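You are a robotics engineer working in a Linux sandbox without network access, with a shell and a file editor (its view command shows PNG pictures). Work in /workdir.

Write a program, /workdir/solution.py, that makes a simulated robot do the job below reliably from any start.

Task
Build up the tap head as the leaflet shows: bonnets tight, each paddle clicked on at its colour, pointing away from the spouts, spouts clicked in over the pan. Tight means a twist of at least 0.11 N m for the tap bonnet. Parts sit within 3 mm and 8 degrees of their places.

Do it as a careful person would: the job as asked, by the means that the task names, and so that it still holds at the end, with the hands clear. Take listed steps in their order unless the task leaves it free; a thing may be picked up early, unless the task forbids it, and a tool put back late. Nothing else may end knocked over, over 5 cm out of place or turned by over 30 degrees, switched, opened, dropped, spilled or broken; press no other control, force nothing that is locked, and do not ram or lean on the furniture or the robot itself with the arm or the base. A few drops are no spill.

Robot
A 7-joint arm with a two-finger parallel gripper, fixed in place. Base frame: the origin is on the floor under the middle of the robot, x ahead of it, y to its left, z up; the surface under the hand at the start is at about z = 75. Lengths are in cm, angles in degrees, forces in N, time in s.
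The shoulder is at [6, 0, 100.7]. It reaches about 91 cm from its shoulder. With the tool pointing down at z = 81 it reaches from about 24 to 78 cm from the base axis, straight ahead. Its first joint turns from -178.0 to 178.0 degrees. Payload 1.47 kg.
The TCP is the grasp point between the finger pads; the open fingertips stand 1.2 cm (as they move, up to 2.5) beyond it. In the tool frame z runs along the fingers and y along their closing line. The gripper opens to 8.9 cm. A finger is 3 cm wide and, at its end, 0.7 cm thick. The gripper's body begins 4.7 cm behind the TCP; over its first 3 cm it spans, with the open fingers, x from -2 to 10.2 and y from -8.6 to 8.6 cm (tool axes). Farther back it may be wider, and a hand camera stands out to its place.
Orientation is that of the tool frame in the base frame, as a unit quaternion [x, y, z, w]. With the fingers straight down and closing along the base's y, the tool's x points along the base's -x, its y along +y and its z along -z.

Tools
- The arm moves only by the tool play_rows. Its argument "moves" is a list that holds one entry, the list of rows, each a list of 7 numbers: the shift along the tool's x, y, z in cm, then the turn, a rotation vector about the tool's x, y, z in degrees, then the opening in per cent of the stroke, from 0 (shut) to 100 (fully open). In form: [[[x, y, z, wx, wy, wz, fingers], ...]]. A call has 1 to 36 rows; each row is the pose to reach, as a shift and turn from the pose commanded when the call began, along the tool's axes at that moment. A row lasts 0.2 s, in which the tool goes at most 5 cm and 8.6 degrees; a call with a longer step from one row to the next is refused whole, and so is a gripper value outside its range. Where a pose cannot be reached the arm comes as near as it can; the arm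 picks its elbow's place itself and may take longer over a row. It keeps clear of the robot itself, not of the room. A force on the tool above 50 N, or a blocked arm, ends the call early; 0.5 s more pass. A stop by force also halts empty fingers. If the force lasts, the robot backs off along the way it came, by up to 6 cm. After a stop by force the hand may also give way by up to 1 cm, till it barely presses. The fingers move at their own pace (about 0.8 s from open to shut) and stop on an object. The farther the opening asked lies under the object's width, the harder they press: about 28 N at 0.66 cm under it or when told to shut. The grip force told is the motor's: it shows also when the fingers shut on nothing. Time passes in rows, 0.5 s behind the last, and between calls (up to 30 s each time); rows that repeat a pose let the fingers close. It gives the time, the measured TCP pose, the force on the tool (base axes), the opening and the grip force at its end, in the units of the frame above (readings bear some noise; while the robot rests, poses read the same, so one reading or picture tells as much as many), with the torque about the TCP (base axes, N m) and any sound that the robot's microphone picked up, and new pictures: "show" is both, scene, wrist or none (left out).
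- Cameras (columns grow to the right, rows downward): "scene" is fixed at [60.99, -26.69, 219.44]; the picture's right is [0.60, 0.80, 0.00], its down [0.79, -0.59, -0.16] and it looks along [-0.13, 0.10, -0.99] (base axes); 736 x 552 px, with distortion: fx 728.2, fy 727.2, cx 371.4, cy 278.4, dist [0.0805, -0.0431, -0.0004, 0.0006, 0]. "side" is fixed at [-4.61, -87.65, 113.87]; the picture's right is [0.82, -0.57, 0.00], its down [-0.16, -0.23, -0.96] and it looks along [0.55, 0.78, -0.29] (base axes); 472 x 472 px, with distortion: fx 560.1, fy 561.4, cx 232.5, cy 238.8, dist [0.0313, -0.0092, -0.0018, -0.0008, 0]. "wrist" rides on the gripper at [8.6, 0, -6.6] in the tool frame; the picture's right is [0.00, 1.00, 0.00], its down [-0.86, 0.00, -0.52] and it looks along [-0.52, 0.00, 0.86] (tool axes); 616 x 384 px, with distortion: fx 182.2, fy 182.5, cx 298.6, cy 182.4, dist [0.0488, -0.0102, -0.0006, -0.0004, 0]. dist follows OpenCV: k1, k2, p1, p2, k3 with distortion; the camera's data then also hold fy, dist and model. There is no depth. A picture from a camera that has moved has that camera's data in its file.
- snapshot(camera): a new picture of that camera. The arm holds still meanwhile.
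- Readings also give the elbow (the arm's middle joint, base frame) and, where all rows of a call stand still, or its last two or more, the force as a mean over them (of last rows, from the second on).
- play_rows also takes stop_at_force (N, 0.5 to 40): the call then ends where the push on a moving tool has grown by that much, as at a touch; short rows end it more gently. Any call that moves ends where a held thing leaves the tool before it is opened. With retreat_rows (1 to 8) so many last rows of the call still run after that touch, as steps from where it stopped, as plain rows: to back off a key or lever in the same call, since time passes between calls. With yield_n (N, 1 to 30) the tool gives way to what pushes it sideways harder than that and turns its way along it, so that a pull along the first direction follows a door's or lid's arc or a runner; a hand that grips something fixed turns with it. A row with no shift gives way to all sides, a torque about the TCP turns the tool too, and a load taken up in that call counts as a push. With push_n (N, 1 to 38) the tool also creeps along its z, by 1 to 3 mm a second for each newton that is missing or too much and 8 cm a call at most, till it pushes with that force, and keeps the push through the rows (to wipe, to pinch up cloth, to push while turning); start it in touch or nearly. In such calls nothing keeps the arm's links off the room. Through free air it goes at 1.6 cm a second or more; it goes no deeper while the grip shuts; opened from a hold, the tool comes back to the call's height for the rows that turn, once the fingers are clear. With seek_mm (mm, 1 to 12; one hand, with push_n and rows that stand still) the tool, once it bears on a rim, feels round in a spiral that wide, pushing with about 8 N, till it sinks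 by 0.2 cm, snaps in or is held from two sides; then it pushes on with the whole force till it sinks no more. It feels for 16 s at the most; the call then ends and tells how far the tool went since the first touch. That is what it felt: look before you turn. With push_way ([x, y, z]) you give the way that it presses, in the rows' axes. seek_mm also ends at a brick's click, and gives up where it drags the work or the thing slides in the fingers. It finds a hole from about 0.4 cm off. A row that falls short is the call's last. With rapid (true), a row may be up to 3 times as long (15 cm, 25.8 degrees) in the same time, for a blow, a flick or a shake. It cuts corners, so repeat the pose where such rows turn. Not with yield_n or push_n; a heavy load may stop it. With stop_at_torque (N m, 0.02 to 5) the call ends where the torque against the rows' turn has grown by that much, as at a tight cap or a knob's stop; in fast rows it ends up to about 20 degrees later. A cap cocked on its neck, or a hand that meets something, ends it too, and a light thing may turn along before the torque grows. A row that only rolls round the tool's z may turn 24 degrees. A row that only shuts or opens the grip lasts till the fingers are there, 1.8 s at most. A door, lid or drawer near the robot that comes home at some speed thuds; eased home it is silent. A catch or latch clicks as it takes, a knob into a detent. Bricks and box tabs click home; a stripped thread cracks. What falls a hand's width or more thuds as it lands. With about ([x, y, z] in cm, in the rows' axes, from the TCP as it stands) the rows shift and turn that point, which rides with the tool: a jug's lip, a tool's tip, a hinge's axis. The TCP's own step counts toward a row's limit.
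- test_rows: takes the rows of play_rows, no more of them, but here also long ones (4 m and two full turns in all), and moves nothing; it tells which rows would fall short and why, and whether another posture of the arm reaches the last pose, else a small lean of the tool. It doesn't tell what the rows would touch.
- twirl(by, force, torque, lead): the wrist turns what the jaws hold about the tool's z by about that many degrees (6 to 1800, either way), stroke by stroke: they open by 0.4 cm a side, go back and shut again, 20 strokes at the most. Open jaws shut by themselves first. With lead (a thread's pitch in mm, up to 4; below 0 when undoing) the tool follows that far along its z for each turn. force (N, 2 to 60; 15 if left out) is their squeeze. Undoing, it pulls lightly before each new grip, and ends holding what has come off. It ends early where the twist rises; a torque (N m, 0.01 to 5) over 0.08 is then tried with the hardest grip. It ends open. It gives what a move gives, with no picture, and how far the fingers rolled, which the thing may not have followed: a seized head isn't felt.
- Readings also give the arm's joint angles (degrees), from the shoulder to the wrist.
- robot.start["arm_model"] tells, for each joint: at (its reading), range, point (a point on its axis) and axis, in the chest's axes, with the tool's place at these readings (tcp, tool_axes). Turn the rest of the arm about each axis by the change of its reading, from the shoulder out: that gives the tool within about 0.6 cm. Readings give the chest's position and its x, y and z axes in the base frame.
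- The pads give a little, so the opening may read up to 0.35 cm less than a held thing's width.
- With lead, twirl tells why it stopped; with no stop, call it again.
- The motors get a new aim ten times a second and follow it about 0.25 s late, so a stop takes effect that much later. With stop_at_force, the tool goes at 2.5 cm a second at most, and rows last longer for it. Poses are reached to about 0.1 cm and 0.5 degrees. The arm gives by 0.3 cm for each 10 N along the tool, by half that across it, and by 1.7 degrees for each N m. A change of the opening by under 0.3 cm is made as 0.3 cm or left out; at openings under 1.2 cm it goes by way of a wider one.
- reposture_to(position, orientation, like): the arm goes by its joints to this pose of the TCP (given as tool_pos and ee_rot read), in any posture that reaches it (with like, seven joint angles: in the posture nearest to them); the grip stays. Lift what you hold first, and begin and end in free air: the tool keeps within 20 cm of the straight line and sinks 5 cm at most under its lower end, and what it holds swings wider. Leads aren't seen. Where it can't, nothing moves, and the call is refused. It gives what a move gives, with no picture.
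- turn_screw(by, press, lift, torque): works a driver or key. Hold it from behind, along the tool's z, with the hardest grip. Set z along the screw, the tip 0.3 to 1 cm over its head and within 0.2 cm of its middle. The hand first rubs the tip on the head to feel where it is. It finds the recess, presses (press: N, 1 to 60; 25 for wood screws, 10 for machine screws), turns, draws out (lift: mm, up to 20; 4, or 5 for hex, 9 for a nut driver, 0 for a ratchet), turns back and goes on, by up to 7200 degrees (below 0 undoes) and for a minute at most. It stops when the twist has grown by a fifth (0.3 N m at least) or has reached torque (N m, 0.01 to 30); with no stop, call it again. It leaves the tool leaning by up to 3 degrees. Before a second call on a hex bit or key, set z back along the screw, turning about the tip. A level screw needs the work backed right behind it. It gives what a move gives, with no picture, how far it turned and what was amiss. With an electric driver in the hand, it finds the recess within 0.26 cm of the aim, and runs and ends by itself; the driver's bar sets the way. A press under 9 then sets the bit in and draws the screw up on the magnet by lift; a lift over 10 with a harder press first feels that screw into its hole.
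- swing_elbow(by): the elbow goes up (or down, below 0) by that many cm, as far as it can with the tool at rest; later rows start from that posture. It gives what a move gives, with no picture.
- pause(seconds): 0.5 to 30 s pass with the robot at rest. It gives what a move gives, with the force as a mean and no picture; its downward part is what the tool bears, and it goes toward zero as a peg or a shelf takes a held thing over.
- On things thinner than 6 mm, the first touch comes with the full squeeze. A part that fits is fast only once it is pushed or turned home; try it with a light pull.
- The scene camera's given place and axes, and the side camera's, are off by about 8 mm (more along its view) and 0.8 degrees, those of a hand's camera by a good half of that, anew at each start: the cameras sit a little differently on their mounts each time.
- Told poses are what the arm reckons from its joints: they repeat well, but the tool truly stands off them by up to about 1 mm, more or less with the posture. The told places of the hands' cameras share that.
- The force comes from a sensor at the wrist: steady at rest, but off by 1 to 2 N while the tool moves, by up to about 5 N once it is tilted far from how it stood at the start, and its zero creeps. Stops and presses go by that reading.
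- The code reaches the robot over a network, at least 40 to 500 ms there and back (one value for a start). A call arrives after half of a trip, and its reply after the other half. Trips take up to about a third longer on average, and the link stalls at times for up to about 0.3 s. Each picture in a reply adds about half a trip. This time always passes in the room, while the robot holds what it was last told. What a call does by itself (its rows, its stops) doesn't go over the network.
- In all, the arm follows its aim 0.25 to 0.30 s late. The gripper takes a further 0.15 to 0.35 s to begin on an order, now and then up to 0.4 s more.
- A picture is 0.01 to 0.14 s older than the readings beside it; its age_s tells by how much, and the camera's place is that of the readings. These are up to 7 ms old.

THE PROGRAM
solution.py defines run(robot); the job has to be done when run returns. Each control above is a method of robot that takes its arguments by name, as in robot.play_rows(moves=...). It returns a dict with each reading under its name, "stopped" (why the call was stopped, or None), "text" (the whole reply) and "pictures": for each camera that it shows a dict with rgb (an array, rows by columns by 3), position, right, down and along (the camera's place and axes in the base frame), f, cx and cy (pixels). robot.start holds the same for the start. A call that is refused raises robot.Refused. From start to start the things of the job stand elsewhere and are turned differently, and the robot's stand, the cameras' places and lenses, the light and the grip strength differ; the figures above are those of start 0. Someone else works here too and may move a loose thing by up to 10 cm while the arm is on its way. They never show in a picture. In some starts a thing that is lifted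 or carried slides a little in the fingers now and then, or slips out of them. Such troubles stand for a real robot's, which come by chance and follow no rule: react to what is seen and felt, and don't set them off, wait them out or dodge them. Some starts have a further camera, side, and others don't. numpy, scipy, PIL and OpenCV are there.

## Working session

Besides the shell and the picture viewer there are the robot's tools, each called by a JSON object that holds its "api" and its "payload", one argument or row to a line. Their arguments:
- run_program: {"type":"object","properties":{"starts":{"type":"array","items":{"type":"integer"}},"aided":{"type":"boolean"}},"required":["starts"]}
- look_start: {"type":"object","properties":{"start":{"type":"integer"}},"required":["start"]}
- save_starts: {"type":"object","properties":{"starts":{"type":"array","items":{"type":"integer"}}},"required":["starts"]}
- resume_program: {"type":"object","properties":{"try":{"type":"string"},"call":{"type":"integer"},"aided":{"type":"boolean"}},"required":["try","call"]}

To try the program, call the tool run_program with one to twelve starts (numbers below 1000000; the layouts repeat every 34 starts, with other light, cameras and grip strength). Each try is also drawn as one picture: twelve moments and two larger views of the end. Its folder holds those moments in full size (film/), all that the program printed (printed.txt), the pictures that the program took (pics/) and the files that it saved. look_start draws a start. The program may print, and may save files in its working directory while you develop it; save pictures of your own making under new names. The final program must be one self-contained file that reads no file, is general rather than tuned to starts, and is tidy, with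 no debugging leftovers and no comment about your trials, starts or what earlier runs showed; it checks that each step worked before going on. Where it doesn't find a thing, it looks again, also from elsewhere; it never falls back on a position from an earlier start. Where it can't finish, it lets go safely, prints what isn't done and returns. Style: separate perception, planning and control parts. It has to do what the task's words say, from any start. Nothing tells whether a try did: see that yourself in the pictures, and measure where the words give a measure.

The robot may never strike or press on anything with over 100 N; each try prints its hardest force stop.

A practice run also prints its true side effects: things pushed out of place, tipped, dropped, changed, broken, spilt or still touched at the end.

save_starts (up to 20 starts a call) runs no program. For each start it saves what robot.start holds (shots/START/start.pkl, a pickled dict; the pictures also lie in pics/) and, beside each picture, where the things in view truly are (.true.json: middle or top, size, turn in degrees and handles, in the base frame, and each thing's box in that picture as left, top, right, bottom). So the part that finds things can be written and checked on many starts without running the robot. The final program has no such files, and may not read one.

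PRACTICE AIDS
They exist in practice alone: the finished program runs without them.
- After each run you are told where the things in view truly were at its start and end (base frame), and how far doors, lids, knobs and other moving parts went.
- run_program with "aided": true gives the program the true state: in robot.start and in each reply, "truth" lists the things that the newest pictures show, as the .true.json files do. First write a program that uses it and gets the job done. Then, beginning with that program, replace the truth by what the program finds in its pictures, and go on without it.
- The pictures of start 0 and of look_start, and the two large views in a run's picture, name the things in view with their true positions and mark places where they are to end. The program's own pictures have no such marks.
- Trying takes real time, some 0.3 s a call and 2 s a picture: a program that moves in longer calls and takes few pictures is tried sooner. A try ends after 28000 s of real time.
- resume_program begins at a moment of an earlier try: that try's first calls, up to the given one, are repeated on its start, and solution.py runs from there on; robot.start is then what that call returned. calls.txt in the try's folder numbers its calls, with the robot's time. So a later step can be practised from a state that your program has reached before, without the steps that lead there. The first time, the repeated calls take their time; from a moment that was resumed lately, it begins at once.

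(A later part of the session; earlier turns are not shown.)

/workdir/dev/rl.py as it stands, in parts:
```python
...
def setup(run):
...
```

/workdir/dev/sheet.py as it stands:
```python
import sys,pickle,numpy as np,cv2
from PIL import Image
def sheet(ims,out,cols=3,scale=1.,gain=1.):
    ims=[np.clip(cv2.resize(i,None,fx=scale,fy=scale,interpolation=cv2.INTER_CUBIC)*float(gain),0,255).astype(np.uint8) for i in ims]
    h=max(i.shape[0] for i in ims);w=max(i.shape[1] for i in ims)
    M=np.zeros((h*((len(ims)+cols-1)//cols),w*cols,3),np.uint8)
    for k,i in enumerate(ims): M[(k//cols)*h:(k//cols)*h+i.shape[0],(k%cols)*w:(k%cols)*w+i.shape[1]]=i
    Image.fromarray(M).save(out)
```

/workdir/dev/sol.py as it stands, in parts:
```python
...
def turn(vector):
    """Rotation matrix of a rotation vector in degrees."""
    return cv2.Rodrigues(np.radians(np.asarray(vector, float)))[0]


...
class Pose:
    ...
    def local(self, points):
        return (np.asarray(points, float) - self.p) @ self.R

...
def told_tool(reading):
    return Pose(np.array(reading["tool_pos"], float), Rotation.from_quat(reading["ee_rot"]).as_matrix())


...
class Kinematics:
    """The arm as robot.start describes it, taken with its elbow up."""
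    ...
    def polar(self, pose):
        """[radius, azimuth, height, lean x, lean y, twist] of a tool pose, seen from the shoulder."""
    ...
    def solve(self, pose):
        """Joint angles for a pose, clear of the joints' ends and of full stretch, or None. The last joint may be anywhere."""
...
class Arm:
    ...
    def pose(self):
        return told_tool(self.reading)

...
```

{"api": "run_program", "payload": {
  "starts": [208,209,210,211,212,213],
  "aided": true
}}

```text
start 208: the program ran to its end; ended at 577 s after 290 calls; force stops 0; side effects: taps spout hot is still touched; picture: runs/031_start208/film.png
truly, at the start (base frame, cm): drip pan middle [29.8, 20.2, 76.0], turned -84.0 degrees; drip grille middle [31.9, -6.8, 76.6], turned 123.0 degrees; tap plunger middle [42.1, 39.2, 77.3], turned 111.0 degrees; tap spring middle [39.9, 6.9, 76.3], turned 107.0 degrees; tap plunger middle [62.6, 19.2, 77.3], turned 77.0 degrees; tap spring middle [28.3, 47.9, 75.7], turned 54.0 degrees; tap plunger middle [51.7, 45.6, 77.3], turned 155.0 degrees; tap spring middle [44.2, 47.0, 75.7], turned 131.0 degrees; tap bonnet middle [36.5, 38.6, 75.9], turned 151.0 degrees; red tap paddle middle [27.8, -29.2, 76.0], turned -35.0 degrees; spout middle [45.9, -18.9, 79.3], turned -6.0 degrees; tap bonnet middle [51.0, 36.8, 75.9], turned 101.0 degrees; yellow tap paddle middle [42.9, -32.8, 76.0], turned 171.0 degrees; spout middle [51.9, -19.5, 79.3], turned -6.0 degrees; tap bonnet middle [56.6, 33.1, 75.9], turned 49.0 degrees; blue tap paddle middle [53.1, -32.8, 76.0], turned -6.0 degrees
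truly, at the end (base frame, cm): drip pan middle [40.2, 6.1, 76.6], turned -90.0 degrees; drip grille middle [40.2, 6.0, 77.6], turned 90.0 degrees; tap plunger middle [42.1, 39.2, 77.3], turned 111.0 degrees; tap spring middle [37.4, -25.9, 75.7], turned 67.0 degrees; tap plunger middle [62.6, 19.2, 77.3], turned 77.0 degrees; tap spring middle [28.3, 47.9, 75.7], turned 54.0 degrees; tap plunger middle [51.7, 45.6, 77.3], turned 155.0 degrees; tap spring middle [44.2, 47.0, 75.7], turned 131.0 degrees; tap bonnet middle [36.5, 38.6, 75.9], turned 151.0 degrees; red tap paddle middle [27.8, -29.2, 76.0], turned -35.0 degrees; spout middle [19.3, 11.8, 75.2], turned -154.0 degrees; tap bonnet middle [51.0, 36.8, 75.9], turned 101.0 degrees; yellow tap paddle middle [42.9, -32.8, 76.0], turned 171.0 degrees; spout middle [60.6, -15.4, 79.3], turned 128.0 degrees; tap bonnet middle [56.6, 33.1, 75.9], turned 49.0 degrees; blue tap paddle middle [53.1, -32.8, 76.0], turned -6.0 degrees
real 315 cpu 52 | [290] FAILED ['fitting the spout of the yellow valve', 'fitting the spout of the blue valve']

start 209: the program ran to its end; ended at 826 s after 380 calls; force stops 0; side effects: none; picture: runs/031_start209/film.png
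truly, at the start (base frame, cm): drip pan middle [20.6, 40.0, 76.0], turned 131.0 degrees; drip grille middle [41.8, 14.3, 76.6], turned -50.0 degrees; tap plunger middle [32.3, 67.5, 77.3], turned -46.0 degrees; tap spring middle [14.9, 66.1, 75.7], turned -57.0 degrees; tap plunger middle [20.6, 69.0, 77.3], turned 144.0 degrees; tap spring middle [45.9, 60.4, 75.7], turned -175.0 degrees; tap plunger middle [46.7, 55.6, 77.3], turned 28.0 degrees; tap spring middle [57.4, 49.2, 75.7], turned 44.0 degrees; tap bonnet middle [12.4, 56.3, 75.9], turned 103.0 degrees; red tap paddle middle [66.1, 23.2, 76.0], turned 164.0 degrees; spout middle [52.8, 18.4, 79.3], turned 62.0 degrees; tap bonnet middle [21.5, 63.5, 75.9], turned 129.0 degrees; yellow tap paddle middle [72.7, 17.7, 76.0], turned -87.0 degrees; spout middle [55.6, 23.7, 79.3], turned 62.0 degrees; tap bonnet middle [14.4, 79.5, 75.9], turned 60.0 degrees; blue tap paddle middle [70.6, 43.1, 76.0], turned 162.0 degrees
truly, at the end (base frame, cm): drip pan middle [38.5, 39.7, 76.6], turned 136.0 degrees; drip grille middle [38.5, 39.7, 77.6], turned -44.0 degrees; tap plunger middle [32.3, 67.5, 77.3], turned -46.0 degrees; tap spring middle [14.9, 66.1, 75.7], turned -57.0 degrees; tap plunger middle [20.6, 69.0, 77.3], turned 144.0 degrees; tap spring middle [45.9, 60.4, 75.7], turned -175.0 degrees; tap plunger middle [46.7, 55.6, 77.3], turned 28.0 degrees; tap spring middle [57.4, 49.2, 75.7], turned 44.0 degrees; tap bonnet middle [12.4, 56.3, 75.9], turned 103.0 degrees; red tap paddle middle [66.3, 23.3, 76.0], turned 165.0 degrees; spout middle [40.8, 42.1, 81.6], turned -44.0 degrees; tap bonnet middle [21.5, 63.5, 75.9], turned 129.0 degrees; yellow tap paddle middle [72.8, 17.6, 76.0],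 turned -85.0 degrees; spout middle [46.8, 36.2, 81.6], turned -44.0 degrees; tap bonnet middle [14.4, 79.5, 75.9], turned 60.0 degrees; blue tap paddle middle [70.6, 43.1, 76.0], turned 162.0 degrees
real 394 cpu 67 | [380] all done

start 210: the program ran to its end; ended at 1406 s after 745 calls; force stops 0; side effects: none; picture: runs/031_start210/film.png
truly, at the start (base frame, cm): drip pan middle [34.6, 21.5, 76.0], turned -88.0 degrees; drip grille middle [35.3, -11.0, 76.6], turned -90.0 degrees; tap plunger middle [37.8, 40.9, 77.3], turned 134.0 degrees; tap spring middle [51.8, 16.2, 76.3], turned 106.0 degrees; tap plunger middle [56.5, 37.5, 77.3], turned -64.0 degrees; tap spring middle [52.0, 38.1, 75.7], turned 49.0 degrees; tap plunger middle [69.7, 17.2, 77.3], turned -148.0 degrees; tap spring middle [43.8, 12.4, 75.7], turned -54.0 degrees; tap bonnet middle [45.9, 39.8, 75.9], turned 64.0 degrees; red tap paddle middle [40.7, -41.2, 76.0], turned -146.0 degrees; spout middle [57.6, -20.7, 79.3], turned 36.0 degrees; tap bonnet middle [65.2, 31.3, 75.9], turned 100.0 degrees; yellow tap paddle middle [61.3, -32.6, 76.0], turned -168.0 degrees; spout middle [62.5, -17.1, 79.3], turned 36.0 degrees; tap bonnet middle [59.0, 46.2, 75.9], turned -107.0 degrees; blue tap paddle middle [75.7, -17.6, 76.0], turned -81.0 degrees
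truly, at the end (base frame, cm): drip pan middle [50.3, 6.0, 76.6], turned -90.0 degrees; drip grille middle [50.3, 6.0, 77.6], turned -90.0 degrees; tap plunger middle [37.8, 40.9, 77.3], turned 134.0 degrees; tap spring middle [45.7, -24.0, 75.7], turned 51.0 degrees; tap plunger middle [56.5, 37.5, 77.3], turned -64.0 degrees; tap spring middle [52.0, 38.1, 75.7], turned 49.0 degrees; tap plunger middle [69.7, 17.2, 77.3], turned -148.0 degrees; tap spring middle [43.8, 12.4, 75.7], turned -54.0 degrees; tap bonnet middle [45.9, 39.8, 75.9], turned 64.0 degrees; red tap paddle middle [40.7, -41.2, 76.0], turned -146.0 degrees; spout middle [53.6, 14.5, 81.6], turned -90.0 degrees; tap bonnet middle [65.2, 31.3, 75.9], turned 100.0 degrees; yellow tap paddle middle [61.3, -32.6, 76.0], turned -168.0 degrees; spout middle [60.6, -10.8, 76.8], turned -62.0 degrees; tap bonnet middle [59.0, 46.2, 75.9], turned -107.0 degrees; blue tap paddle middle [75.7, -17.6, 76.0], turned -81.0 degrees
real 757 cpu 177 | [745] FAILED ['fitting the spout of the yellow valve', 'fitting the spout of the blue valve']

start 211: the program ran to its end; ended at 1088 s after 552 calls; force stops 0; side effects: taps spout cold on the floor; picture: runs/031_start211/film.png
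truly, at the start (base frame, cm): drip pan middle [33.7, 9.6, 76.0], turned -101.0 degrees; drip grille middle [32.2, -21.3, 76.6], turned -80.0 degrees; tap plunger middle [29.4, 34.2, 77.3], turned 146.0 degrees; tap spring middle [45.4, 4.2, 76.3], turned -59.0 degrees; tap plunger middle [61.6, -2.8, 77.3], turned 34.0 degrees; tap spring middle [63.5, -6.5, 75.7], turned 54.0 degrees; tap plunger middle [62.9, 13.8, 77.3], turned -29.0 degrees; tap spring middle [34.1, 33.6, 75.7], turned 103.0 degrees; tap bonnet middle [29.6, 28.6, 75.9], turned 102.0 degrees; red tap paddle middle [36.8, -37.9, 76.0], turned -118.0 degrees; spout middle [40.7, -28.2, 79.3], turned -16.0 degrees; tap bonnet middle [47.9, 25.7, 75.9], turned 101.0 degrees; yellow tap paddle middle [52.7, -45.7, 76.0], turned 125.0 degrees; spout middle [46.5, -29.9, 79.3], turned -16.0 degrees; tap bonnet middle [60.1, 27.8, 75.9], turned 117.0 degrees; blue tap paddle middle [63.1, -40.2, 76.0], turned -171.0 degrees
truly, at the end (base frame, cm): drip pan middle [45.4, -4.1, 76.6], turned 90.0 degrees; drip grille middle [45.3, -4.0, 77.6], turned -90.0 degrees; tap plunger middle [29.4, 34.2, 77.3], turned 146.0 degrees; tap spring middle [42.4, 31.9, 75.7], turned -38.0 degrees; tap plunger middle [61.6, -2.8, 77.3], turned 34.0 degrees; tap spring middle [63.5, -6.5, 75.7], turned 54.0 degrees; tap plunger middle [62.9, 13.8, 77.3], turned -29.0 degrees; tap spring middle [34.1, 33.6, 75.7], turned 103.0 degrees; tap bonnet middle [29.6, 28.6, 75.9], turned 102.0 degrees; red tap paddle middle [36.8, -37.9, 76.0], turned -118.0 degrees; spout middle [48.7, 4.5, 81.6], turned -89.0 degrees; tap bonnet middle [47.9, 25.7, 75.9], turned 101.0 degrees; yellow tap paddle middle [52.7, -45.7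, 76.0], turned 125.0 degrees; spout middle [48.7, -4.0, 81.6], turned -89.0 degrees; tap bonnet middle [60.1, 27.8, 75.9], turned 117.0 degrees; blue tap paddle middle [63.1, -40.2, 76.0], turned -171.0 degrees
real 558 cpu 114 | [552] FAILED ['fitting the spout of the blue valve']

start 212: the program ran to its end; ended at 958 s after 450 calls; force stops 0; side effects: none; picture: runs/031_start212/film.png
truly, at the start (base frame, cm): drip pan middle [18.3, 32.7, 76.0], turned -50.0 degrees; drip grille middle [40.3, 14.8, 76.6], turned -43.0 degrees; tap plunger middle [7.2, 52.4, 77.3], turned 98.0 degrees; tap spring middle [29.5, 73.2, 75.7], turned -120.0 degrees; tap plunger middle [-3.1, 52.6, 77.3], turned -76.0 degrees; tap spring middle [32.8, 59.9, 75.7], turned -63.0 degrees; tap plunger middle [37.5, 61.8, 77.3], turned -78.0 degrees; tap spring middle [27.6, 45.6, 75.7], turned 91.0 degrees; tap bonnet middle [21.9, 57.2, 75.9], turned -113.0 degrees; red tap paddle middle [58.5, -1.4, 76.0], turned -65.0 degrees; spout middle [56.4, 15.8, 79.3], turned 40.0 degrees; tap bonnet middle [16.2, 53.8, 75.9], turned -84.0 degrees; yellow tap paddle middle [53.2, 5.5, 76.0], turned 112.0 degrees; spout middle [61.0, 19.6, 79.3], turned 40.0 degrees; tap bonnet middle [17.7, 65.3, 75.9], turned -150.0 degrees; blue tap paddle middle [79.7, 22.1, 76.0], turned 132.0 degrees
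truly, at the end (base frame, cm): drip pan middle [38.6, 32.7, 76.6], turned 135.0 degrees; drip grille middle [38.5, 32.7, 77.6], turned -44.0 degrees; tap plunger middle [7.2, 52.4, 77.3], turned 98.0 degrees; tap spring middle [29.5, 73.2, 75.7], turned -120.0 degrees; tap plunger middle [-3.1, 52.6, 77.3], turned -76.0 degrees; tap spring middle [32.8, 59.9, 75.7], turned -63.0 degrees; tap plunger middle [37.5, 61.8, 77.3], turned -78.0 degrees; tap spring middle [27.6, 45.6, 75.7], turned 91.0 degrees; tap bonnet middle [21.9, 57.2, 75.9], turned -113.0 degrees; red tap paddle middle [58.5, -1.4, 76.0], turned -65.0 degrees; spout middle [34.8, 41.1, 81.6], turned -44.0 degrees; tap bonnet middle [16.2, 53.8, 75.9], turned -84.0 degrees; yellow tap paddle middle [53.2, 5.5, 76.0], turned 112.0 degrees; spout middle [40.8, 35.1, 81.6], turned -44.0 degrees; tap bonnet middle [17.7, 65.3, 75.9], turned -150.0 degrees; blue tap paddle middle [79.7, 22.1, 76.0], turned 132.0 degrees
real 486 cpu 91 | [450] all done

start 213: the program ran to its end; ended at 867 s after 401 calls; force stops 0; side effects: none; picture: runs/031_start213/film.png
truly, at the start (base frame, cm): drip pan middle [31.0, 19.9, 76.0], turned -96.0 degrees; drip grille middle [30.1, -14.1, 76.6], turned -86.0 degrees; tap plunger middle [38.8, 15.3, 77.3], turned -26.0 degrees; tap spring middle [37.6, 7.9, 75.7], turned 64.0 degrees; tap plunger middle [57.7, 16.5, 77.3], turned 123.0 degrees; tap spring middle [34.3, 0.5, 75.7], turned 151.0 degrees; tap plunger middle [51.7, 35.7, 77.3], turned -4.0 degrees; tap spring middle [38.5, 11.6, 75.7], turned -68.0 degrees; tap bonnet middle [39.7, 29.7, 75.9], turned 126.0 degrees; red tap paddle middle [33.2, -41.3, 76.0], turned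 40.0 degrees; spout middle [41.1, -22.4, 79.3], turned -3.0 degrees; tap bonnet middle [50.5, 30.1, 75.9], turned -136.0 degrees; yellow tap paddle middle [46.6, -34.0, 76.0], turned 66.0 degrees; spout middle [47.1, -22.8, 79.3], turned -3.0 degrees; tap bonnet middle [70.5, 26.0, 75.9], turned -77.0 degrees; blue tap paddle middle [56.6, -34.1, 76.0], turned 149.0 degrees
truly, at the end (base frame, cm): drip pan middle [45.4, 1.0, 76.6], turned -90.0 degrees; drip grille middle [45.3, 1.0, 77.6], turned -90.0 degrees; tap plunger middle [38.8, 15.3, 77.3], turned -26.0 degrees; tap spring middle [30.5, 5.1, 75.7], turned 64.0 degrees; tap plunger middle [57.7, 16.5, 77.3], turned 123.0 degrees; tap spring middle [34.3, 0.5, 75.7], turned 151.0 degrees; tap plunger middle [51.7, 35.7, 77.3], turned -4.0 degrees; tap spring middle [38.5, 11.6, 75.7], turned -68.0 degrees; tap bonnet middle [39.7, 29.7, 75.9], turned 126.0 degrees; red tap paddle middle [33.2, -41.3, 76.0], turned 40.0 degrees; spout middle [48.7, -7.5, 81.6], turned -90.0 degrees; tap bonnet middle [50.5, 30.1, 75.9], turned -136.0 degrees; yellow tap paddle middle [46.9, -35.4, 76.0], turned 87.0 degrees; spout middle [48.7, 1.0, 81.6], turned -89.0 degrees; tap bonnet middle [70.5, 26.0, 75.9], turned -77.0 degrees; blue tap paddle middle [56.6, -34.1, 76.0], turned 149.0 degrees
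real 418 cpu 71 | [401] all done
```

```bash
cd /workdir && for s in 208 210 211; do echo "== $s"; grep -E "While|traced|met |took spout|^\[[0-9]+\] fitting the spout|load" runs/031_start$s/out.txt | cut -c1-170; done
```

```text
== 208
[124] fitting the spout of the red valve
[132]   took spout 0 0 0.99 28.0 [ 44. -23.  82.   3.   1. 288.]
[136]   load 0.37
[141] While fitting the spout of the red valve: INJECTED drop at [-4.  5. 17.]
[152]   traced spout [45. 11. 89.] -> (array([20.5, 12.2, 75.8]), 92, 0.36) true ([19.0, 11.4, 75.2], 94)
[185]   took spout 0 0 0.99 28.2 [ 55. -20.  82.   3.   1. 285.]
[189]   load 0.19
[202] fitting the spout of the yellow valve
[211]   took spout 0 0 0.99 27.8 [ 49. -21.  82.   3.   1. 290.]
[215]   load 0.48
[220] While fitting the spout of the yellow valve: INJECTED drop at [-1. -7. 17.]
[231]   traced spout [48. -2. 89.] -> (array([61.8,  3.2, 75.9]), 95, 0.46) true ([61.0, 4.0, 75.7], 93)
[260]   took spout 1 0 0.99 27.8 [ 57.   2.  78.  42. -35. 231.]
[270] While fitting the spout of the yellow valve: the arm fell short of a pose
[272] While fitting the spout of the yellow valve: the arm fell short of a pose
[274] While fitting the spout of the yellow valve: the arm fell short of a pose
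[276] While fitting the spout of the yellow valve: the arm fell short of a pose
[278] fitting the spout of the blue valve
[278] While fitting the spout of the blue valve: no free way for the arm
[280] While fitting the spout of the blue valve: the arm fell short of a pose
[282] While fitting the spout of the blue valve: the arm fell short of a pose
[284] While fitting the spout of the blue valve: the arm fell short of a pose
[286] While fitting the spout of the blue valve: the arm fell short of a pose
== 210
[95] While fitting the grille: the arm was stopped: stopped in row 1: the held thing left the tool; the commanded pose is now the measured one
[106]   traced grille [ 37. -10.  82.] -> (array([ 36.7, -11.6,  76.6]), 0, 0.16) true ([34.3, -11.3, 76.6], 0)
[149] fitting the spout of the red valve
[157]   took spout 0 0 1.01 24.3 [ 54. -21.  82.   2.   3. 328.]
[161]   load 0.27
[166] While fitting the spout of the red valve: INJECTED drop at [ -4. -24.  17.]
[177]   traced spout [ 58. -19.  89.] -> (array([ 60.1, -19.7,  76.8]), 101, 0.45) true ([60.0, -19.8, 76.6], 101)
[206]   took spout 1 1 1.6 21.8 [ 54. -18.  80.  -0.  -0. 190.]
[207] While fitting the spout of the red valve: the arm was stopped: stopped in row 4: the held thing left the tool; the commanded pose is now the measured one
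[219]   traced spout [ 60. -20.  79.] -> (array([ 59.7, -19.4,  76.8]), 100, 0.45) true ([59.4, -19.6, 76.6], 97)
[248]   took spout 1 1 1.6 22.6 [ 54. -18.  80.  -0.  -0. 184.]
[267]   took spout 1 0 1.01 24.1 [ 39. -30.  78.  54.   9. 280.]
[289]   took spout 0 0 1.01 24.5 [ 54. -20.  82.   1.   3. 346.]
[293]   load 0.46
[306] fitting the spout of the yellow valve
[314]   took spout 0 0 1.01 24.1 [ 62. -11.  82.   2.   2. 318.]
[318]   load 0.09
[322] While fitting the spout of the yellow valve: INJECTED drop at [  5. -17.  17.]
[334]   traced spout [ 67. -13.  89.] -> (array([ 62.2, -20.6,  76.7]), 108, 0.41) true ([62.5, -17.2, 79.3], 3)
[358] While fitting the spout of the yellow valve: the spout cannot be got at
[370]   traced spout [ 62. -21.  77.] -> (array([ 62.4, -20.5,  76.7]), 108, 0.45) true ([62.5, -17.2, 79.3], 3)
[394] While fitting the spout of the yellow valve: the spout cannot be got at
[404]   traced spout [ 62. -20.  77.] -> (array([ 62.5, -20.4,  76.7]), 108, 0.46) true ([62.5, -17.2, 79.3], 3)
[434]   took spout 0 0 1.01 23.9 [ 58. -16.  82.   2.   2. 326.]
[437] While fitting the spout of the yellow valve: the arm was stopped: stopped in row 10: the held thing left the tool; the commanded pose is now the measured one
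[448]   traced spout [ 62. -17.  82.] -> (array([ 61.3, -15. ,  78.2]), 12, 0.41) true ([61.6, -15.6, 78.2], 26)
[478]   took spout 0 0 1.01 24.3 [ 56. -15.  81.  10.   6. 328.]
[482]   load 0.18
[491] While fitting the spout of the yellow valve: the spout did not click home
[498] fitting the spout of the blue valve
[501] While fitting the spout of the blue valve: the spout is not where it was
[511]   traced spout [ 62. -11.  79.] -> (array([ 62.6, -12.7,  77.5]), 91, 0.42) true ([62.0, -12.3, 77.5], 93)
[540]   took spout 1 0 1.01 24.1 [ 59. -15.  79.  45. -31. 233.]
[560]   took spout 0 0 1.01 23.7 [ 62. -10.  82.  -2.   2.  34.]
[564]   load 1.84
[567] While fitting the spout of the blue valve: the rack came up with the spout
[601]   took spout 0 0 1.01 24.0 [ 62. -10.  82.  -2.   3.  33.]
[605]   load 0.63
[616] While fitting the spout of the blue valve: the spout did not click home
[647] While fitting the spout of the blue valve: the spout is not where it was
[657]   traced spout [ 62. -20.  77.] -> (array([ 62.9, -21.1,  76.4]), 103, 0.41) true ([61.0, -10.6, 77.4], 46)
[687]   took spout 1 1 1.6 19.5 [ 58. -18.  79.   0.   0. 193.]
[710]   took spout 1 0 1.01 23.8 [ 39. -30.  78.  54.   7. 278.]
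[737] While fitting the spout of the blue valve: the spout is not where it was
== 211
[102] While fitting the grille: the grille is not where it was
[153] While fitting the grille: the grille slipped from the fingers
[164]   traced grille [46. -4. 79.] -> (array([45.5, -3.9, 78. ]), 8, 0.34) true ([45.8, -4.3, 77.8], 6)
[223] fitting the spout of the red valve
[231]   took spout 0 0 1.01 28.1 [ 44. -37.  82.   3.   1. 292.]
[235]   load 0.82
[240] While fitting the spout of the red valve: INJECTED drop at [-5.  9. 12.]
[251]   traced spout [49.  5. 84.] -> (array([47.8, 14.2, 76.1]), 96, 0.46) true ([47.2, 14.4, 76.2], 95)
[280]   took spout 1 1 1.56 26.1 [ 46.  17.  78.  -0.   0. 197.]
[298]   took spout 1 0 1.01 27.9 [ 39.  34.  78.  46. -30. 238.]
[318]   took spout 0 0 1.01 27.8 [ 45. -37.  82.   2.   3. 327.]
[322]   load 0.15
[335] fitting the spout of the yellow valve
[343]   took spout 0 0 1.01 28.4 [ 55. -33.  82.   3.   1. 286.]
[347]   load 0.11
[352] While fitting the spout of the yellow valve: INJECTED drop at [-4. -4. 17.]
[363]   traced spout [50. -8. 89.] -> (array([50.2, -7.7, 82.5]), 3, 0.18) true ([48.7, 4.5, 81.6], 0)
[396]   took spout 0 0 1.01 28.2 [ 50. -35.  82.   3.   1. 291.]
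[400]   load 0.12
[413] fitting the spout of the blue valve
[413] While fitting the spout of the blue valve: no spout is in sight
[423]   traced spout [50. -8. 89.] -> (array([51. , -8.5, 80.2]), 67, 0.19) true ([48.7, -4.0, 81.6], 0)
[448] While fitting the spout of the blue valve: no spout is in sight
[458]   traced spout [50. -8. 89.] -> (array([50.3, -7.9, 82.9]), 4, 0.18) true ([48.7, -4.0, 81.6], 0)
[481] While fitting the spout of the blue valve: no spout is in sight
[491]   traced spout [50. -8. 89.] -> (array([50.1, -7.7, 79.6]), 72, 0.16) true ([48.7, -4.0, 81.6], 0)
[513] While fitting the spout of the blue valve: no spout is in sight
[523]   traced spout [50. -8. 89.] -> (array([50.2, -8. , 82.9]), 6, 0.15) true ([48.7, -4.0, 81.6], 0)
[549] While fitting the spout of the blue valve: no spout is in sight
```

```bash
cd /workdir && cat dev/calls.py; dev/py dev/calls.py 031_start208 258 277 j | cut -c1-260
```

```text
from rl import *
run,a,b=sys.argv[1],int(sys.argv[2]),int(sys.argv[3])
log,vs,rig,head=setup(run); kin=Kinematics(log[0][2])
for i in range(a,b+1):
    n,kw,r,w=log[i]
    if 'tool_pos' not in r: print(i,n,w[-60:]); continue
    m=kw.get('moves',[[]])[0]
    print(i,n,len(m),np.round(m[-1],1).tolist() if m else '',{k:v for k,v in kw.items() if k not in('moves','push_way')} or '','H',head.pose.local(r['tool_pos']).round(1).tolist(),'op',r['opening'],'F',r['ft_force'],'J',np.round(r['joint angles']).astype(int).tolist() if len(sys.argv)>4 else '',str(r['stopped'] or '')[:60],w[-50:])
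258 snapshot n>_do_some>persist>fit>seat_spout>fetch>move_aside>take>look
259 play_rows 15 [-3.5, -0.1, 2.5, 0.4, 0.1, 0.1, 19.2] {'stop_at_force': 4.0} H [12.5, -4.3, 2.7] op 1.67 F [0.6, 0.3, 0.6] J [-44, 39, 38, 118, 78, 29, -140]  >move_aside>take>close_in>feel><genexpr>>play>call
260 play_rows 3 [0.0, 0.0, 0.0, 0.0, 0.0, 0.0, 0.0]  H [12.5, -4.3, 2.8] op 0.99 F [0.8, 0.3, 0.7] J [-44, 39, 37, 118, 77, 29, -140]  pout>fetch>move_aside>take>grip>set_grip>play>call
261 play_rows 4 [1.6, 0.0, -1.2, 0.0, 0.0, 0.0, 0.0]  H [12.5, -4.3, 4.7] op 0.99 F [0.7, 0.4, 0.5] J [-45, 36, 38, 119, 76, 30, -137]  _spout>fetch>move_aside>take>move>follow>play>call
262 play_rows 2 [2.9, 0.0, -2.0, 0.0, 0.0, 0.0, 0.0]  H [12.5, -4.3, 8.3] op 0.99 F [0.8, 0.3, 0.2] J [-45, 30, 38, 121, 75, 32, -132]  _spout>fetch>move_aside>take>move>follow>play>call
263 play_rows 23 [-10.9, 9.7, -15.0, -16.7, -63.5, 112.4, 0.0]  H [9.0, -24.9, 8.0] op 0.99 F [0.7, 0.5, 0.2] J [-27, 63, 0, 43, 16, 108, 26]  e>set_down>_dropping>carry>travel>follow>play>call
264 snapshot it>seat_spout>fetch>move_aside>set_down>_dropping>carry>look
265 play_rows 2 [0.0, 0.0, -0.0, 0.1, 0.2, 0.1, 0.0]  H [8.9, -25.0, 8.0] op 0.99 F [0.8, 0.4, 0.2] J [-27, 63, 0, 43, 16, 108, 26]  h>move_aside>set_down>insert>move>follow>play>call
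266 play_rows 26 [2.3, -0.0, 3.0, 0.0, 0.0, 0.0, 0.0] {'stop_at_force': 3.0} H [8.9, -24.9, 6.0] op 0.99 F [0.3, 0.6, 0.1] J [-27, 64, 0, 45, 16, 105, 25] stopped in row 17: the force on the tool changed by as much  ove_aside>set_down>insert>feel><genexpr>>pla
267 play_rows 4 [0.0, 0.0, 0.0, 0.0, 0.0, 0.0, 0.0] {'push_n': 5, 'seek_mm': 4} H [8.9, -24.9, 4.7] op 0.99 F [0.4, 0.7, 0.8] J [-27, 65, 0, 45, 16, 104, 25] stopped in row 4: it sank and bears again, or is held from t t>fetch>move_aside>set_down>insert>press>
268 play_rows 3 [0.0, 0.0, 0.0, 0.0, 0.0, 0.0, 20.2]  H [8.9, -24.9, 4.7] op 1.77 F [0.4, 0.5, 0.4] J [-27, 65, 0, 45, 16, 104, 25]  etch>move_aside>set_down>let_go>set_grip>play>call
269 play_rows 5 [-0.0, 0.0, -3.0, 0.0, 0.0, 0.0, 20.2]  H [9.7, -26.0, 6.4] op 1.77 F [0.8, 0.5, 0.4] J [-28, 76, 2, 22, 15, 116, 28]  h>move_aside>set_down>let_go>move>follow>play>call
270 play_rows 5 [-5.6, 1.1, -4.5, 0.0, 0.0, 0.0, 20.2]  H [9.6, -26.0, 8.7] op 1.77 F [0.8, 0.3, 0.1] J [-29, 74, 8, 24, 10, 116, 30]  h>move_aside>set_down>let_go>rise>follow>play>call
271 play_rows 3 [0.0, 0.0, 0.0, 0.0, 0.0, 0.0, 29.0]  H [9.6, -25.9, 8.7] op 2.57 F [0.7, 0.3, 0.0] J [-29, 74, 8, 24, 10, 116, 30]  me>persist>free_the_hand>let_go>set_grip>play>call
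272 play_rows 5 [-5.0, 1.1, -3.7, 0.0, 0.0, 0.0, 29.0]  H [9.4, -25.8, 10.7] op 2.57 F [0.8, 0.4, 0.3] J [-29, 74, 8, 21, 10, 119, 31]  persist>free_the_hand>let_go>rise>follow>play>call
273 play_rows 3 [0.0, 0.0, 0.0, 0.0, 0.0, 0.0, 38.0]  H [9.3, -25.9, 10.7] op 3.35 F [0.6, 0.2, 0.2] J [-29, 73, 8, 21, 10, 119, 30]  me>persist>free_the_hand>let_go>set_grip>play>call
274 play_rows 5 [-5.0, 1.1, -3.7, 0.0, 0.0, 0.0, 38.0]  H [9.2, -25.9, 11.7] op 3.35 F [0.6, 0.4, 0.4] J [-31, 70, 14, 26, 5, 118, 32]  persist>free_the_hand>let_go>rise>follow>play>call
275 play_rows 3 [0.0, 0.0, 0.0, 0.0, 0.0, 0.0, 46.8]  H [9.3, -25.8, 11.8] op 4.15 F [0.6, 0.2, 0.3] J [-31, 70, 14, 25, 5, 118, 32]  me>persist>free_the_hand>let_go>set_grip>play>call
276 play_rows 5 [-5.0, 1.1, -3.7, 0.0, 0.0, 0.0, 46.8]  H [9.1, -25.7, 13.0] op 4.15 F [0.8, 0.3, 0.0] J [-31, 70, 15, 23, 5, 120, 32]  persist>free_the_hand>let_go>rise>follow>play>call
277 play_rows 3 [0.0, 0.0, 0.0, 0.0, 0.0, 0.0, 55.8]  H [9.1, -25.7, 13.0] op 4.96 F [0.8, 0.3, 0.1] J [-31, 70, 15, 23, 5, 120, 32]  n>_do_some>free_the_hand>let_go>set_grip>play>call
```

View /workdir/runs/031_start208/film.png

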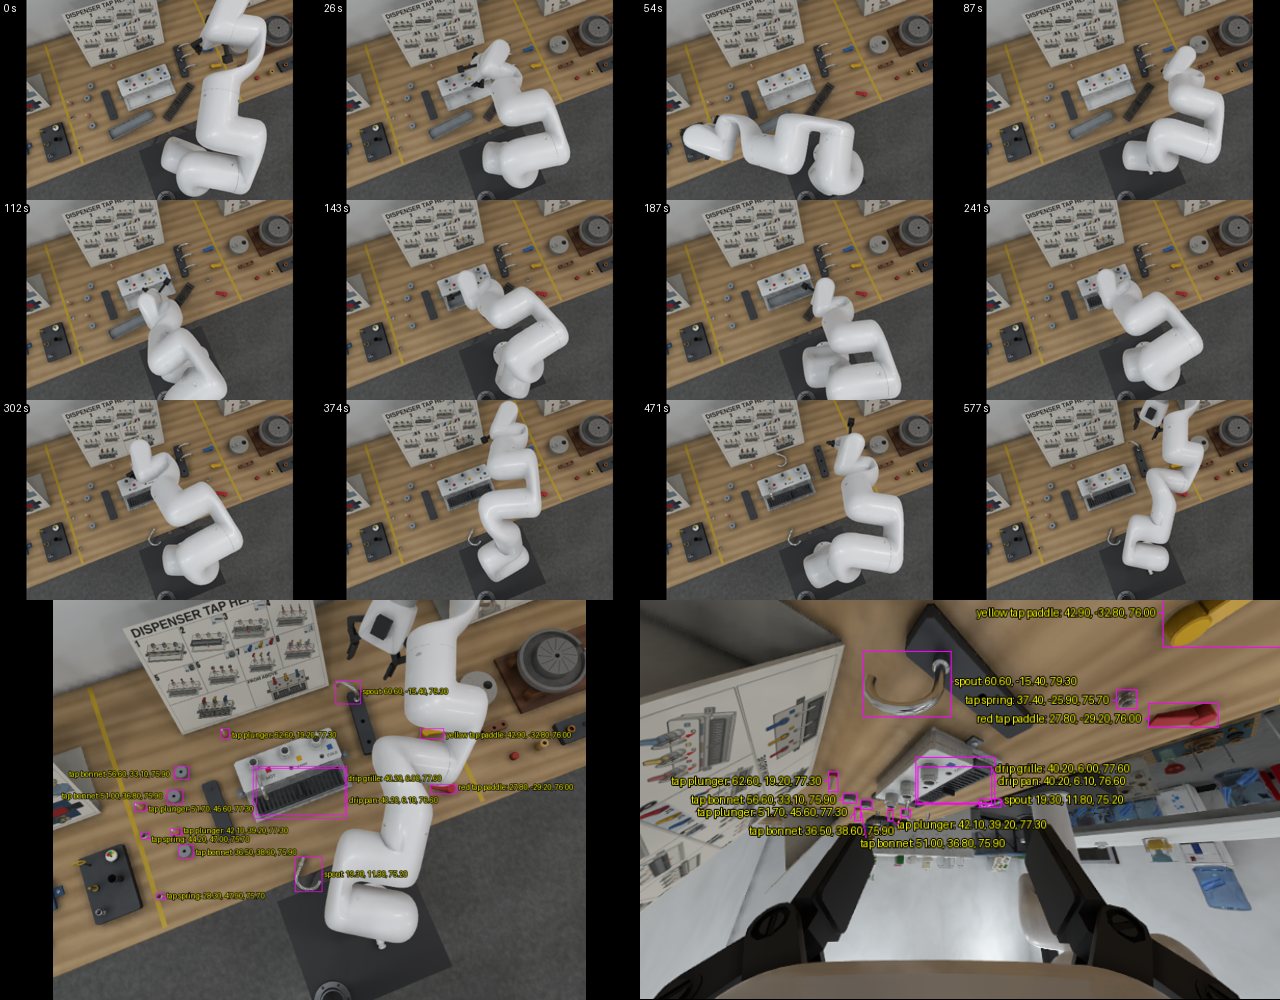

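```bash
cd /workdir && cat src/50_kin.py; sed -n 1,146p src/00_head.py
```

```text
# =============================================================================
# Planning: the arm's reach and its paths
# =============================================================================

class Kinematics:
    """The arm as robot.start describes it, taken with its elbow up."""
    MOST_ROLL = 168.0                            # of the last joint, at a pose where there is work to do

    def __init__(self, start):
        model = start["arm_model"]
        chest = Pose(np.array(start["chest position"], float), np.array(start["chest axes"], float).T)
        self.zero = np.array(model["at"], float)
        self.limits = np.array(model["range"], float)
        self.points = chest.at(model["point"])
        self.axes = np.array(model["axis"], float) @ chest.R.T
        self.tool = chest @ Pose(np.array(model["tcp"], float), np.array(model["tool_axes"], float).T)
        self.shoulder = self.points[0]

    def forward(self, angles):
        """The tool's pose, and each joint's point and axis."""
        moved = Pose(np.zeros(3), np.eye(3))
        points, axes = [], []
        for point, axis, change in zip(self.points, self.axes, angles - self.zero):
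            points.append(moved.at(point))
            axes.append(moved.R @ axis)
            rotation = turn(axis * change)
            moved = moved @ Pose(point - rotation @ point, rotation)
        return moved @ self.tool, np.array(points), np.array(axes)

    def polar(self, pose):
        """[radius, azimuth, height, lean x, lean y, twist] of a tool pose, seen from the shoulder."""
        offset = pose.p - self.shoulder
        azimuth = heading(offset)
        R = about_z(-azimuth) @ pose.R
        across = np.cross(-UP, R[:, 2])
        lean = np.degrees(np.arctan2(np.linalg.norm(across), -R[2, 2])) * across / (np.linalg.norm(across) + 1e-12)
        twist = heading((turn(-lean) @ R @ TOOL_DOWN)[:, 0]) % 360
        return np.array([np.hypot(*offset[:2]), azimuth, pose.p[2], lean[0], lean[1], twist])

    def from_polar(self, values):
        radius, azimuth, z, lean_x, lean_y, twist = values
        swing = about_z(azimuth)
        return Pose(np.r_[(self.shoulder + radius * swing[:, 0])[:2], z],
                    swing @ turn([lean_x, lean_y, 0.0]) @ tool_axes(twist))

    def aloft(self, radius, azimuth):
        """A tool pose in the free air high over the bench."""
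        return self.from_polar([radius, azimuth, BENCH_Z + 34, 0.0, 0.0, 180.0])

    def solve(self, pose):
        """Joint angles for a pose, clear of the joints' ends and of full stretch, or None. The last joint may be anywhere."""
        radius, azimuth, *_, twist = self.polar(pose)
        angles = np.array([azimuth, radius - 35.0, 0.0, 190.0 - 1.6 * radius, 0.0, 55.0, 180.0 - twist])
        freedom = np.array([1.0, 1.0, 0.2, 1.0, 1.0, 1.0, 1.0])
        margin = np.array([7.0, 7.0, 7.0, 1.0, 7.0, 7.0, -np.inf])
        for _ in range(25):
            tool, points, axes = self.forward(angles)
            error = np.r_[pose.p - tool.p, 20 * np.radians(turn_vector(pose.R @ tool.R.T))]
            if np.linalg.norm(error) < 0.1:
                inside = (angles > self.limits[:, 0] + margin) & (angles < self.limits[:, 1] - margin)
                return angles if inside.all() and angles[3] > 38 and abs(angles[4]) < 100 and angles[5] > 18 else None
            jacobian = np.hstack([np.cross(axes, tool.p - points), 20 * axes]).T * freedom
            step = np.degrees(jacobian.T @ np.linalg.solve(jacobian @ jacobian.T + 0.5 * np.eye(6), error))
            angles = angles + freedom * step * min(1.0, 25 / np.abs(step).max())
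        return None

    def may_reach(self, pose):
        """A quick first test: how far from the shoulder the wrist would have to be."""
        return np.linalg.norm(pose.at([0, 0, -24.7]) - self.shoulder) < 76.0

    def reaches(self, pose):
        angles = self.solve(pose)
        return angles is not None and abs(angles[6]) < self.MOST_ROLL

    def drawn_in(self, pose):
        """A pose brought toward the robot by as much as keeps the arm from full stretch."""
        inward = unit((self.shoulder - pose.p) * [1, 1, 0])
        poses = (pose.shifted(shift * inward) for shift in range(0, 20))
        return next((nearer for nearer in poses if self.solve(nearer) is not None), pose)

    def within(self, pose, inner, outer):
        """A pose brought to between two distances from the robot; there the tool needs no lean."""
        values = self.polar(pose)
        if not inner <= values[0] <= outer:
            values[0] = np.clip(values[0], inner, outer)
            values[3:5] *= 0.5
        return self.from_polar(values)

    def sweep(self, stations, wrist):
        """Poses along arcs round the shoulder, through some stations, that keep the wrist within its range."""
        values = [self.polar(pose) for pose in stations]
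        values[0][5] += 360 * round((180 - wrist - values[0][5]) / 360)
        for k in range(1, len(values) // 2):
            values[k][5] = values[0][5] + wrap(values[k][5] - values[0][5])
        poses = []
        for a, b in zip(values, values[1:]):
            b[1] = a[1] + wrap(b[1] - a[1])
            size = np.abs(b - a) @ [1 / 2, max(a[0], b[0]) / 110, 1 / 2, 1 / 3, 1 / 3, 1 / 3]
            count = int(size + 0.999)
            poses += [self.from_polar(a + (b - a) * k / count) for k in range(1, count + 1)]
        return poses or stations[-1:]


def line(start, goal, step=2.0):
    """Poses along a straight move."""
    shift, spin = goal.p - start.p, turn_vector(goal.R @ start.R.T)
    count = int(max(np.linalg.norm(shift) / step, np.linalg.norm(spin) / 3.0) + 0.999)
    return [Pose(start.p + shift * k / count, turn(spin * k / count) @ start.R) for k in range(1, count + 1)]


def cornered(*legs):
    """One path of several legs; the pose between two legs is given twice, so that it is met."""
    return [pose for leg in legs for pose in leg + leg[-1:]][:-1]


"""Builds up the dispenser tap head: pan, grille, plungers, springs, bonnets, paddles, spouts.

Lengths are in cm, angles in degrees, forces in N. The file has four parts: geometry,
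perception (hand camera), planning (grasps, free places, paths) and control (arm and job).
"""
import heapq
from contextlib import suppress
from dataclasses import dataclass, field, replace
from functools import cached_property, lru_cache, partial
from itertools import cycle, islice, product

import cv2
import numpy as np
from scipy.optimize import least_squares, linprog
from scipy.spatial import ConvexHull
from scipy.spatial.transform import Rotation

# =============================================================================
# Geometry
# =============================================================================

UP = np.array([0.0, 0.0, 1.0])
TOOL_DOWN = np.diag([-1.0, 1.0, -1.0])
BENCH_Z = 75.0
FULL_OPENING = 8.87

# The tap head, in its own frame: origin on the bench under the middle valve,
# x away from the pan, y along the row of valves.
VALVE_YS = (8.5, 0.0, -8.5)
DECK_Z = 4.0
NECK_Z = 6.9
GRILLE_Z, PLUNGER_Z, SPRING_Z, PADDLE_Z, SPOUT_Z = 1.0, 4.6, 5.8, 7.8, 2.7      # the feet of the fitted parts
THREAD_START_Z, THREAD_END_Z, THREAD_LEAD_MM = 6.6, 6.0, 2.0                     # likewise for a bonnet
MARK_X, MARK_DY, MARK_SIDE = -2.4, -2.8, 1.4
SOCKET_X, SOCKET_RADIUS = -4.0, 0.55
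POCKET_X, POCKET_Z = -10.2, 0.6
STATION_HALF_WIDTH = 44.0                        # tape lines part it from the next stations
COLOURS = ("red", "yellow", "blue")


class Trouble(Exception):
    """A step did not work out."""


def unit(v):
    return np.asarray(v, float) / np.linalg.norm(v)


def wrap(angle):
    return (angle + 180.0) % 360.0 - 180.0


def heading(v):
    return float(np.degrees(np.arctan2(v[1], v[0])))


def turn(vector):
    """Rotation matrix of a rotation vector in degrees."""
    return cv2.Rodrigues(np.radians(np.asarray(vector, float)))[0]


def turn_vector(matrix):
    return Rotation.from_matrix(matrix).as_rotvec(degrees=True)


def about_z(angle):
    return turn([0.0, 0.0, angle])


def tool_axes(yaw, pitch=0.0):
    """Fingers down; the hand camera trails the heading `yaw` and rises with `pitch`."""
    return about_z(yaw) @ TOOL_DOWN @ turn([0.0, pitch, 0.0])


def fingertip_reach(opening):
    """How far the fingertips stand beyond the TCP: they swing on 5.5 cm links."""
    return float(np.sqrt(5.5 ** 2 - (opening / 2 - 0.89) ** 2)) - 3.0


@dataclass(frozen=True)
class Pose:
    p: np.ndarray
    R: np.ndarray

    @staticmethod
    def flat(x, y, z, yaw=0.0):
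        return Pose(np.array([x, y, z], float), about_z(yaw))

    @property
    def yaw(self):
        return heading(self.R[:, 0])

    def at(self, points):
        return np.asarray(points, float) @ self.R.T + self.p

    def local(self, points):
        return (np.asarray(points, float) - self.p) @ self.R

    def inverse(self):
        return Pose(-self.R.T @ self.p, self.R.T)

    def __matmul__(self, other):
        return Pose(self.at(other.p), self.R @ other.R)

    def shifted(self, offset):
        return Pose(self.p + np.asarray(offset, float), self.R)

    def raised(self, height):
        return self.shifted(height * UP)

    def at_height(self, z):
        return self.raised(z - self.p[2])


def box(x, y, z):
    return np.array([[a, b, c] for a in x for b in y for c in z], float)


def ring(radius, z, count=24):
    a = np.arange(count) * 2 * np.pi / count
    return np.stack([radius * np.cos(a), radius * np.sin(a), np.full(count, float(z))], 1)


def cylinder(radius, low, high):
    return np.vstack([ring(radius, low), ring(radius, high)])


def finger_solids(opening):
    """Convex pieces of the two fingers and their links, in the tool frame: end, shank, knuckle, link."""
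    pad, tip = opening / 2, fingertip_reach(opening)
    elbow_y, elbow_z = 4.8 + 0.43 * opening, -3.0 - 0.24 * opening
    one = [box((-1.5, 1.5), (pad, pad + 0.7), (tip - 1.8, tip)),
           box((-1.5, 1.5), (pad, pad + 1.15), (tip - 5.4, tip - 1.8)),
           box((-1.8, 1.8), (pad + 0.3, pad + 1.6), (tip - 5.4, tip - 4.1)),
           np.vstack([box((-1.8, 1.8), (pad + 0.3, pad + 1.6), (tip - 5.2,)),
                      box((-1.8, 1.8), (elbow_y,), (elbow_z,)), box((-1.8, 1.8), (1.0, elbow_y), (-6.2,))])]
    return one + [solid * [1, -1, 1] for solid in one]


HAND_BODY = [box((-2.5, 3.2), (-5.2, 5.2), (-14.5, -4.7)),       # palm
             box((-5.4, -2.5), (-1.9, 1.9), (-11.6, -7.2)),      # the box on its back
             box((7.2, 10.4), (-2.3, 2.3), (-9.7, -5.5)),        # camera
             box((3.2, 8.0), (-0.8, 0.8), (-12.5, -7.5)),        # its stalk
             cylinder(5.4, -17.0, -14.5), cylinder(4.8, -29.0, -17.0)]
```

```bash
cd /workdir && cat > /tmp/a.py <<'EOF'
from rl import *
log,vs,rig,head=setup('031_start208'); kin=Kinematics(log[0][2])
print(kin.limits.tolist())
for i in (268,269,270,272):
    p=told_tool(log[i-1][2]); 
    print(i, log[i][2]['text'][:400].replace('\n',' | '))
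    for row in log[i][1]['moves'][0]:
        q=p@Pose(np.array(row[:3]),turn(row[3:6])); a=kin.solve(q)
        print('   ',head.pose.local(q.p).round(1),kin.polar(q).round(), None if a is None else a.round())
EOF
dev/py /tmp/a.py
```

```text
[[-175.0, 175.0], [-116.0, 118.0], [-175.0, 175.0], [-3.0, 181.0], [-175.0, 175.0], [-95.0, 178.0], [-175.0, 175.0]]
268 clock: 540.8 | tool_pos: [59.4, -18.96, 79.73] | ee_rot: [0.849, -0.417, -0.291, -0.142] | ft_force: [0.4, 0.5, 0.4] | mean force: [0.49, 0.46, 0.47] | moment: [-0.12, 0.07, 0.05] | opening: 1.77 | grip_force: 0.2 | joint angles: [-26.7, 65.2, 0.0, 45.3, 15.8, 103.9, 24.7] | elbow: [31.72, -12.9, 108.2] | joints allow a turn about the tool's z of: [160.0, -210.0] | chest position: [-0.01, -0.0, 100.71] | chest axes: [[1.
    [  8.9 -24.9   4.7] [ 57. -20.  80.  20.  32. 147.] [-27.  65.   0.  46.  16. 104.  25.]
    [  8.9 -24.9   4.7] [ 57. -20.  80.  20.  32. 147.] [-27.  65.   0.  46.  16. 104.  25.]
    [  8.9 -24.9   4.7] [ 57. -20.  80.  20.  32. 147.] [-27.  65.   0.  46.  16. 104.  25.]
269 clock: 542.4 | tool_pos: [60.18, -20.05, 81.45] | ee_rot: [0.848, -0.419, -0.291, -0.142] | ft_force: [0.8, 0.5, 0.4] | moment: [-0.13, 0.12, 0.07] | opening: 1.77 | grip_force: 0.0 | joint angles: [-28.0, 76.5, 2.2, 21.9, 14.6, 115.6, 28.0] | elbow: [32.3, -13.8, 102.4] | out of reach, approached as far as the arm can: row 4 (row 4: the arm is stretched; short by 0.8 cm and 0.0 degrees) | joints allow a turn about t
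    [  9.2 -25.3   5.3] [ 57. -20.  80.  20.  32. 147.] [-27.  67.   0.  41.  16. 106.  25.]
    [  9.5 -25.6   5.9] [ 57. -20.  81.  20.  32. 148.] None
    [  9.8 -26.    6.5] [ 58. -20.  82.  20.  32. 148.] None
    [ 10.1 -26.4   7.1] [ 58. -21.  82.  20.  32. 148.] None
    [ 10.1 -26.4   7.1] [ 58. -21.  82.  20.  32. 148.] None
270 clock: 543.5 | tool_pos: [60.05, -20.0, 83.77] | ee_rot: [0.848, -0.419, -0.29, -0.142] | ft_force: [0.8, 0.3, 0.1] | moment: [-0.08, 0.14, 0.06] | opening: 1.77 | grip_force: 0.0 | joint angles: [-29.3, 73.6, 8.1, 23.8, 9.9, 116.5, 29.7] | elbow: [32.1, -13.8, 103.99] | out of reach, approached as far as the arm can: row 2 (row 2: the arm is stretched; short by 1.8 cm and 0.0 degrees) | joints allow a turn about the
    [  9.7 -26.    8.4] [ 58. -20.  83.  20.  32. 148.] None
    [  9.7 -26.   10.4] [ 58. -20.  85.  20.  32. 148.] None
    [  8.8 -25.7  11.9] [ 57. -20.  87.  20.  32. 148.] None
    [  7.8 -25.3  13.4] [ 56. -20.  88.  20.  32. 148.] [-28.  58.   0.  44.  16. 112.  26.]
    [  7.8 -25.3  13.4] [ 56. -20.  88.  20.  32. 148.] [-28.  58.   0.  44.  16. 112.  26.]
272 clock: 546.4 | tool_pos: [59.87, -19.81, 85.72] | ee_rot: [0.848, -0.419, -0.291, -0.143] | ft_force: [0.8, 0.4, 0.3] | moment: [-0.12, 0.13, 0.06] | opening: 2.57 | grip_force: 0.0 | joint angles: [-29.2, 73.5, 8.4, 20.8, 10.0, 119.4, 30.6] | elbow: [32.19, -13.7, 104.0] | out of reach, approached as far as the arm can: row 2 (row 2: the arm is stretched; short by 2.1 cm and 0.0 degrees) | joints allow a turn about 
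    [  9.6 -25.9  10.7] [ 58. -20.  86.  20.  32. 148.] None
    [  9.6 -26.   12.7] [ 58. -20.  88.  20.  32. 148.] None
    [  8.6 -25.6  14.2] [ 57. -20.  89.  20.  32. 148.] None
    [  7.7 -25.3  14.7] [ 56. -20.  90.  20.  32. 148.] [-28.  57.   0.  44.  16. 114.  27.]
    [  7.7 -25.3  14.7] [ 56. -20.  90.  20.  32. 148.] [-28.  57.   0.  44.  16. 114.  27.]
```

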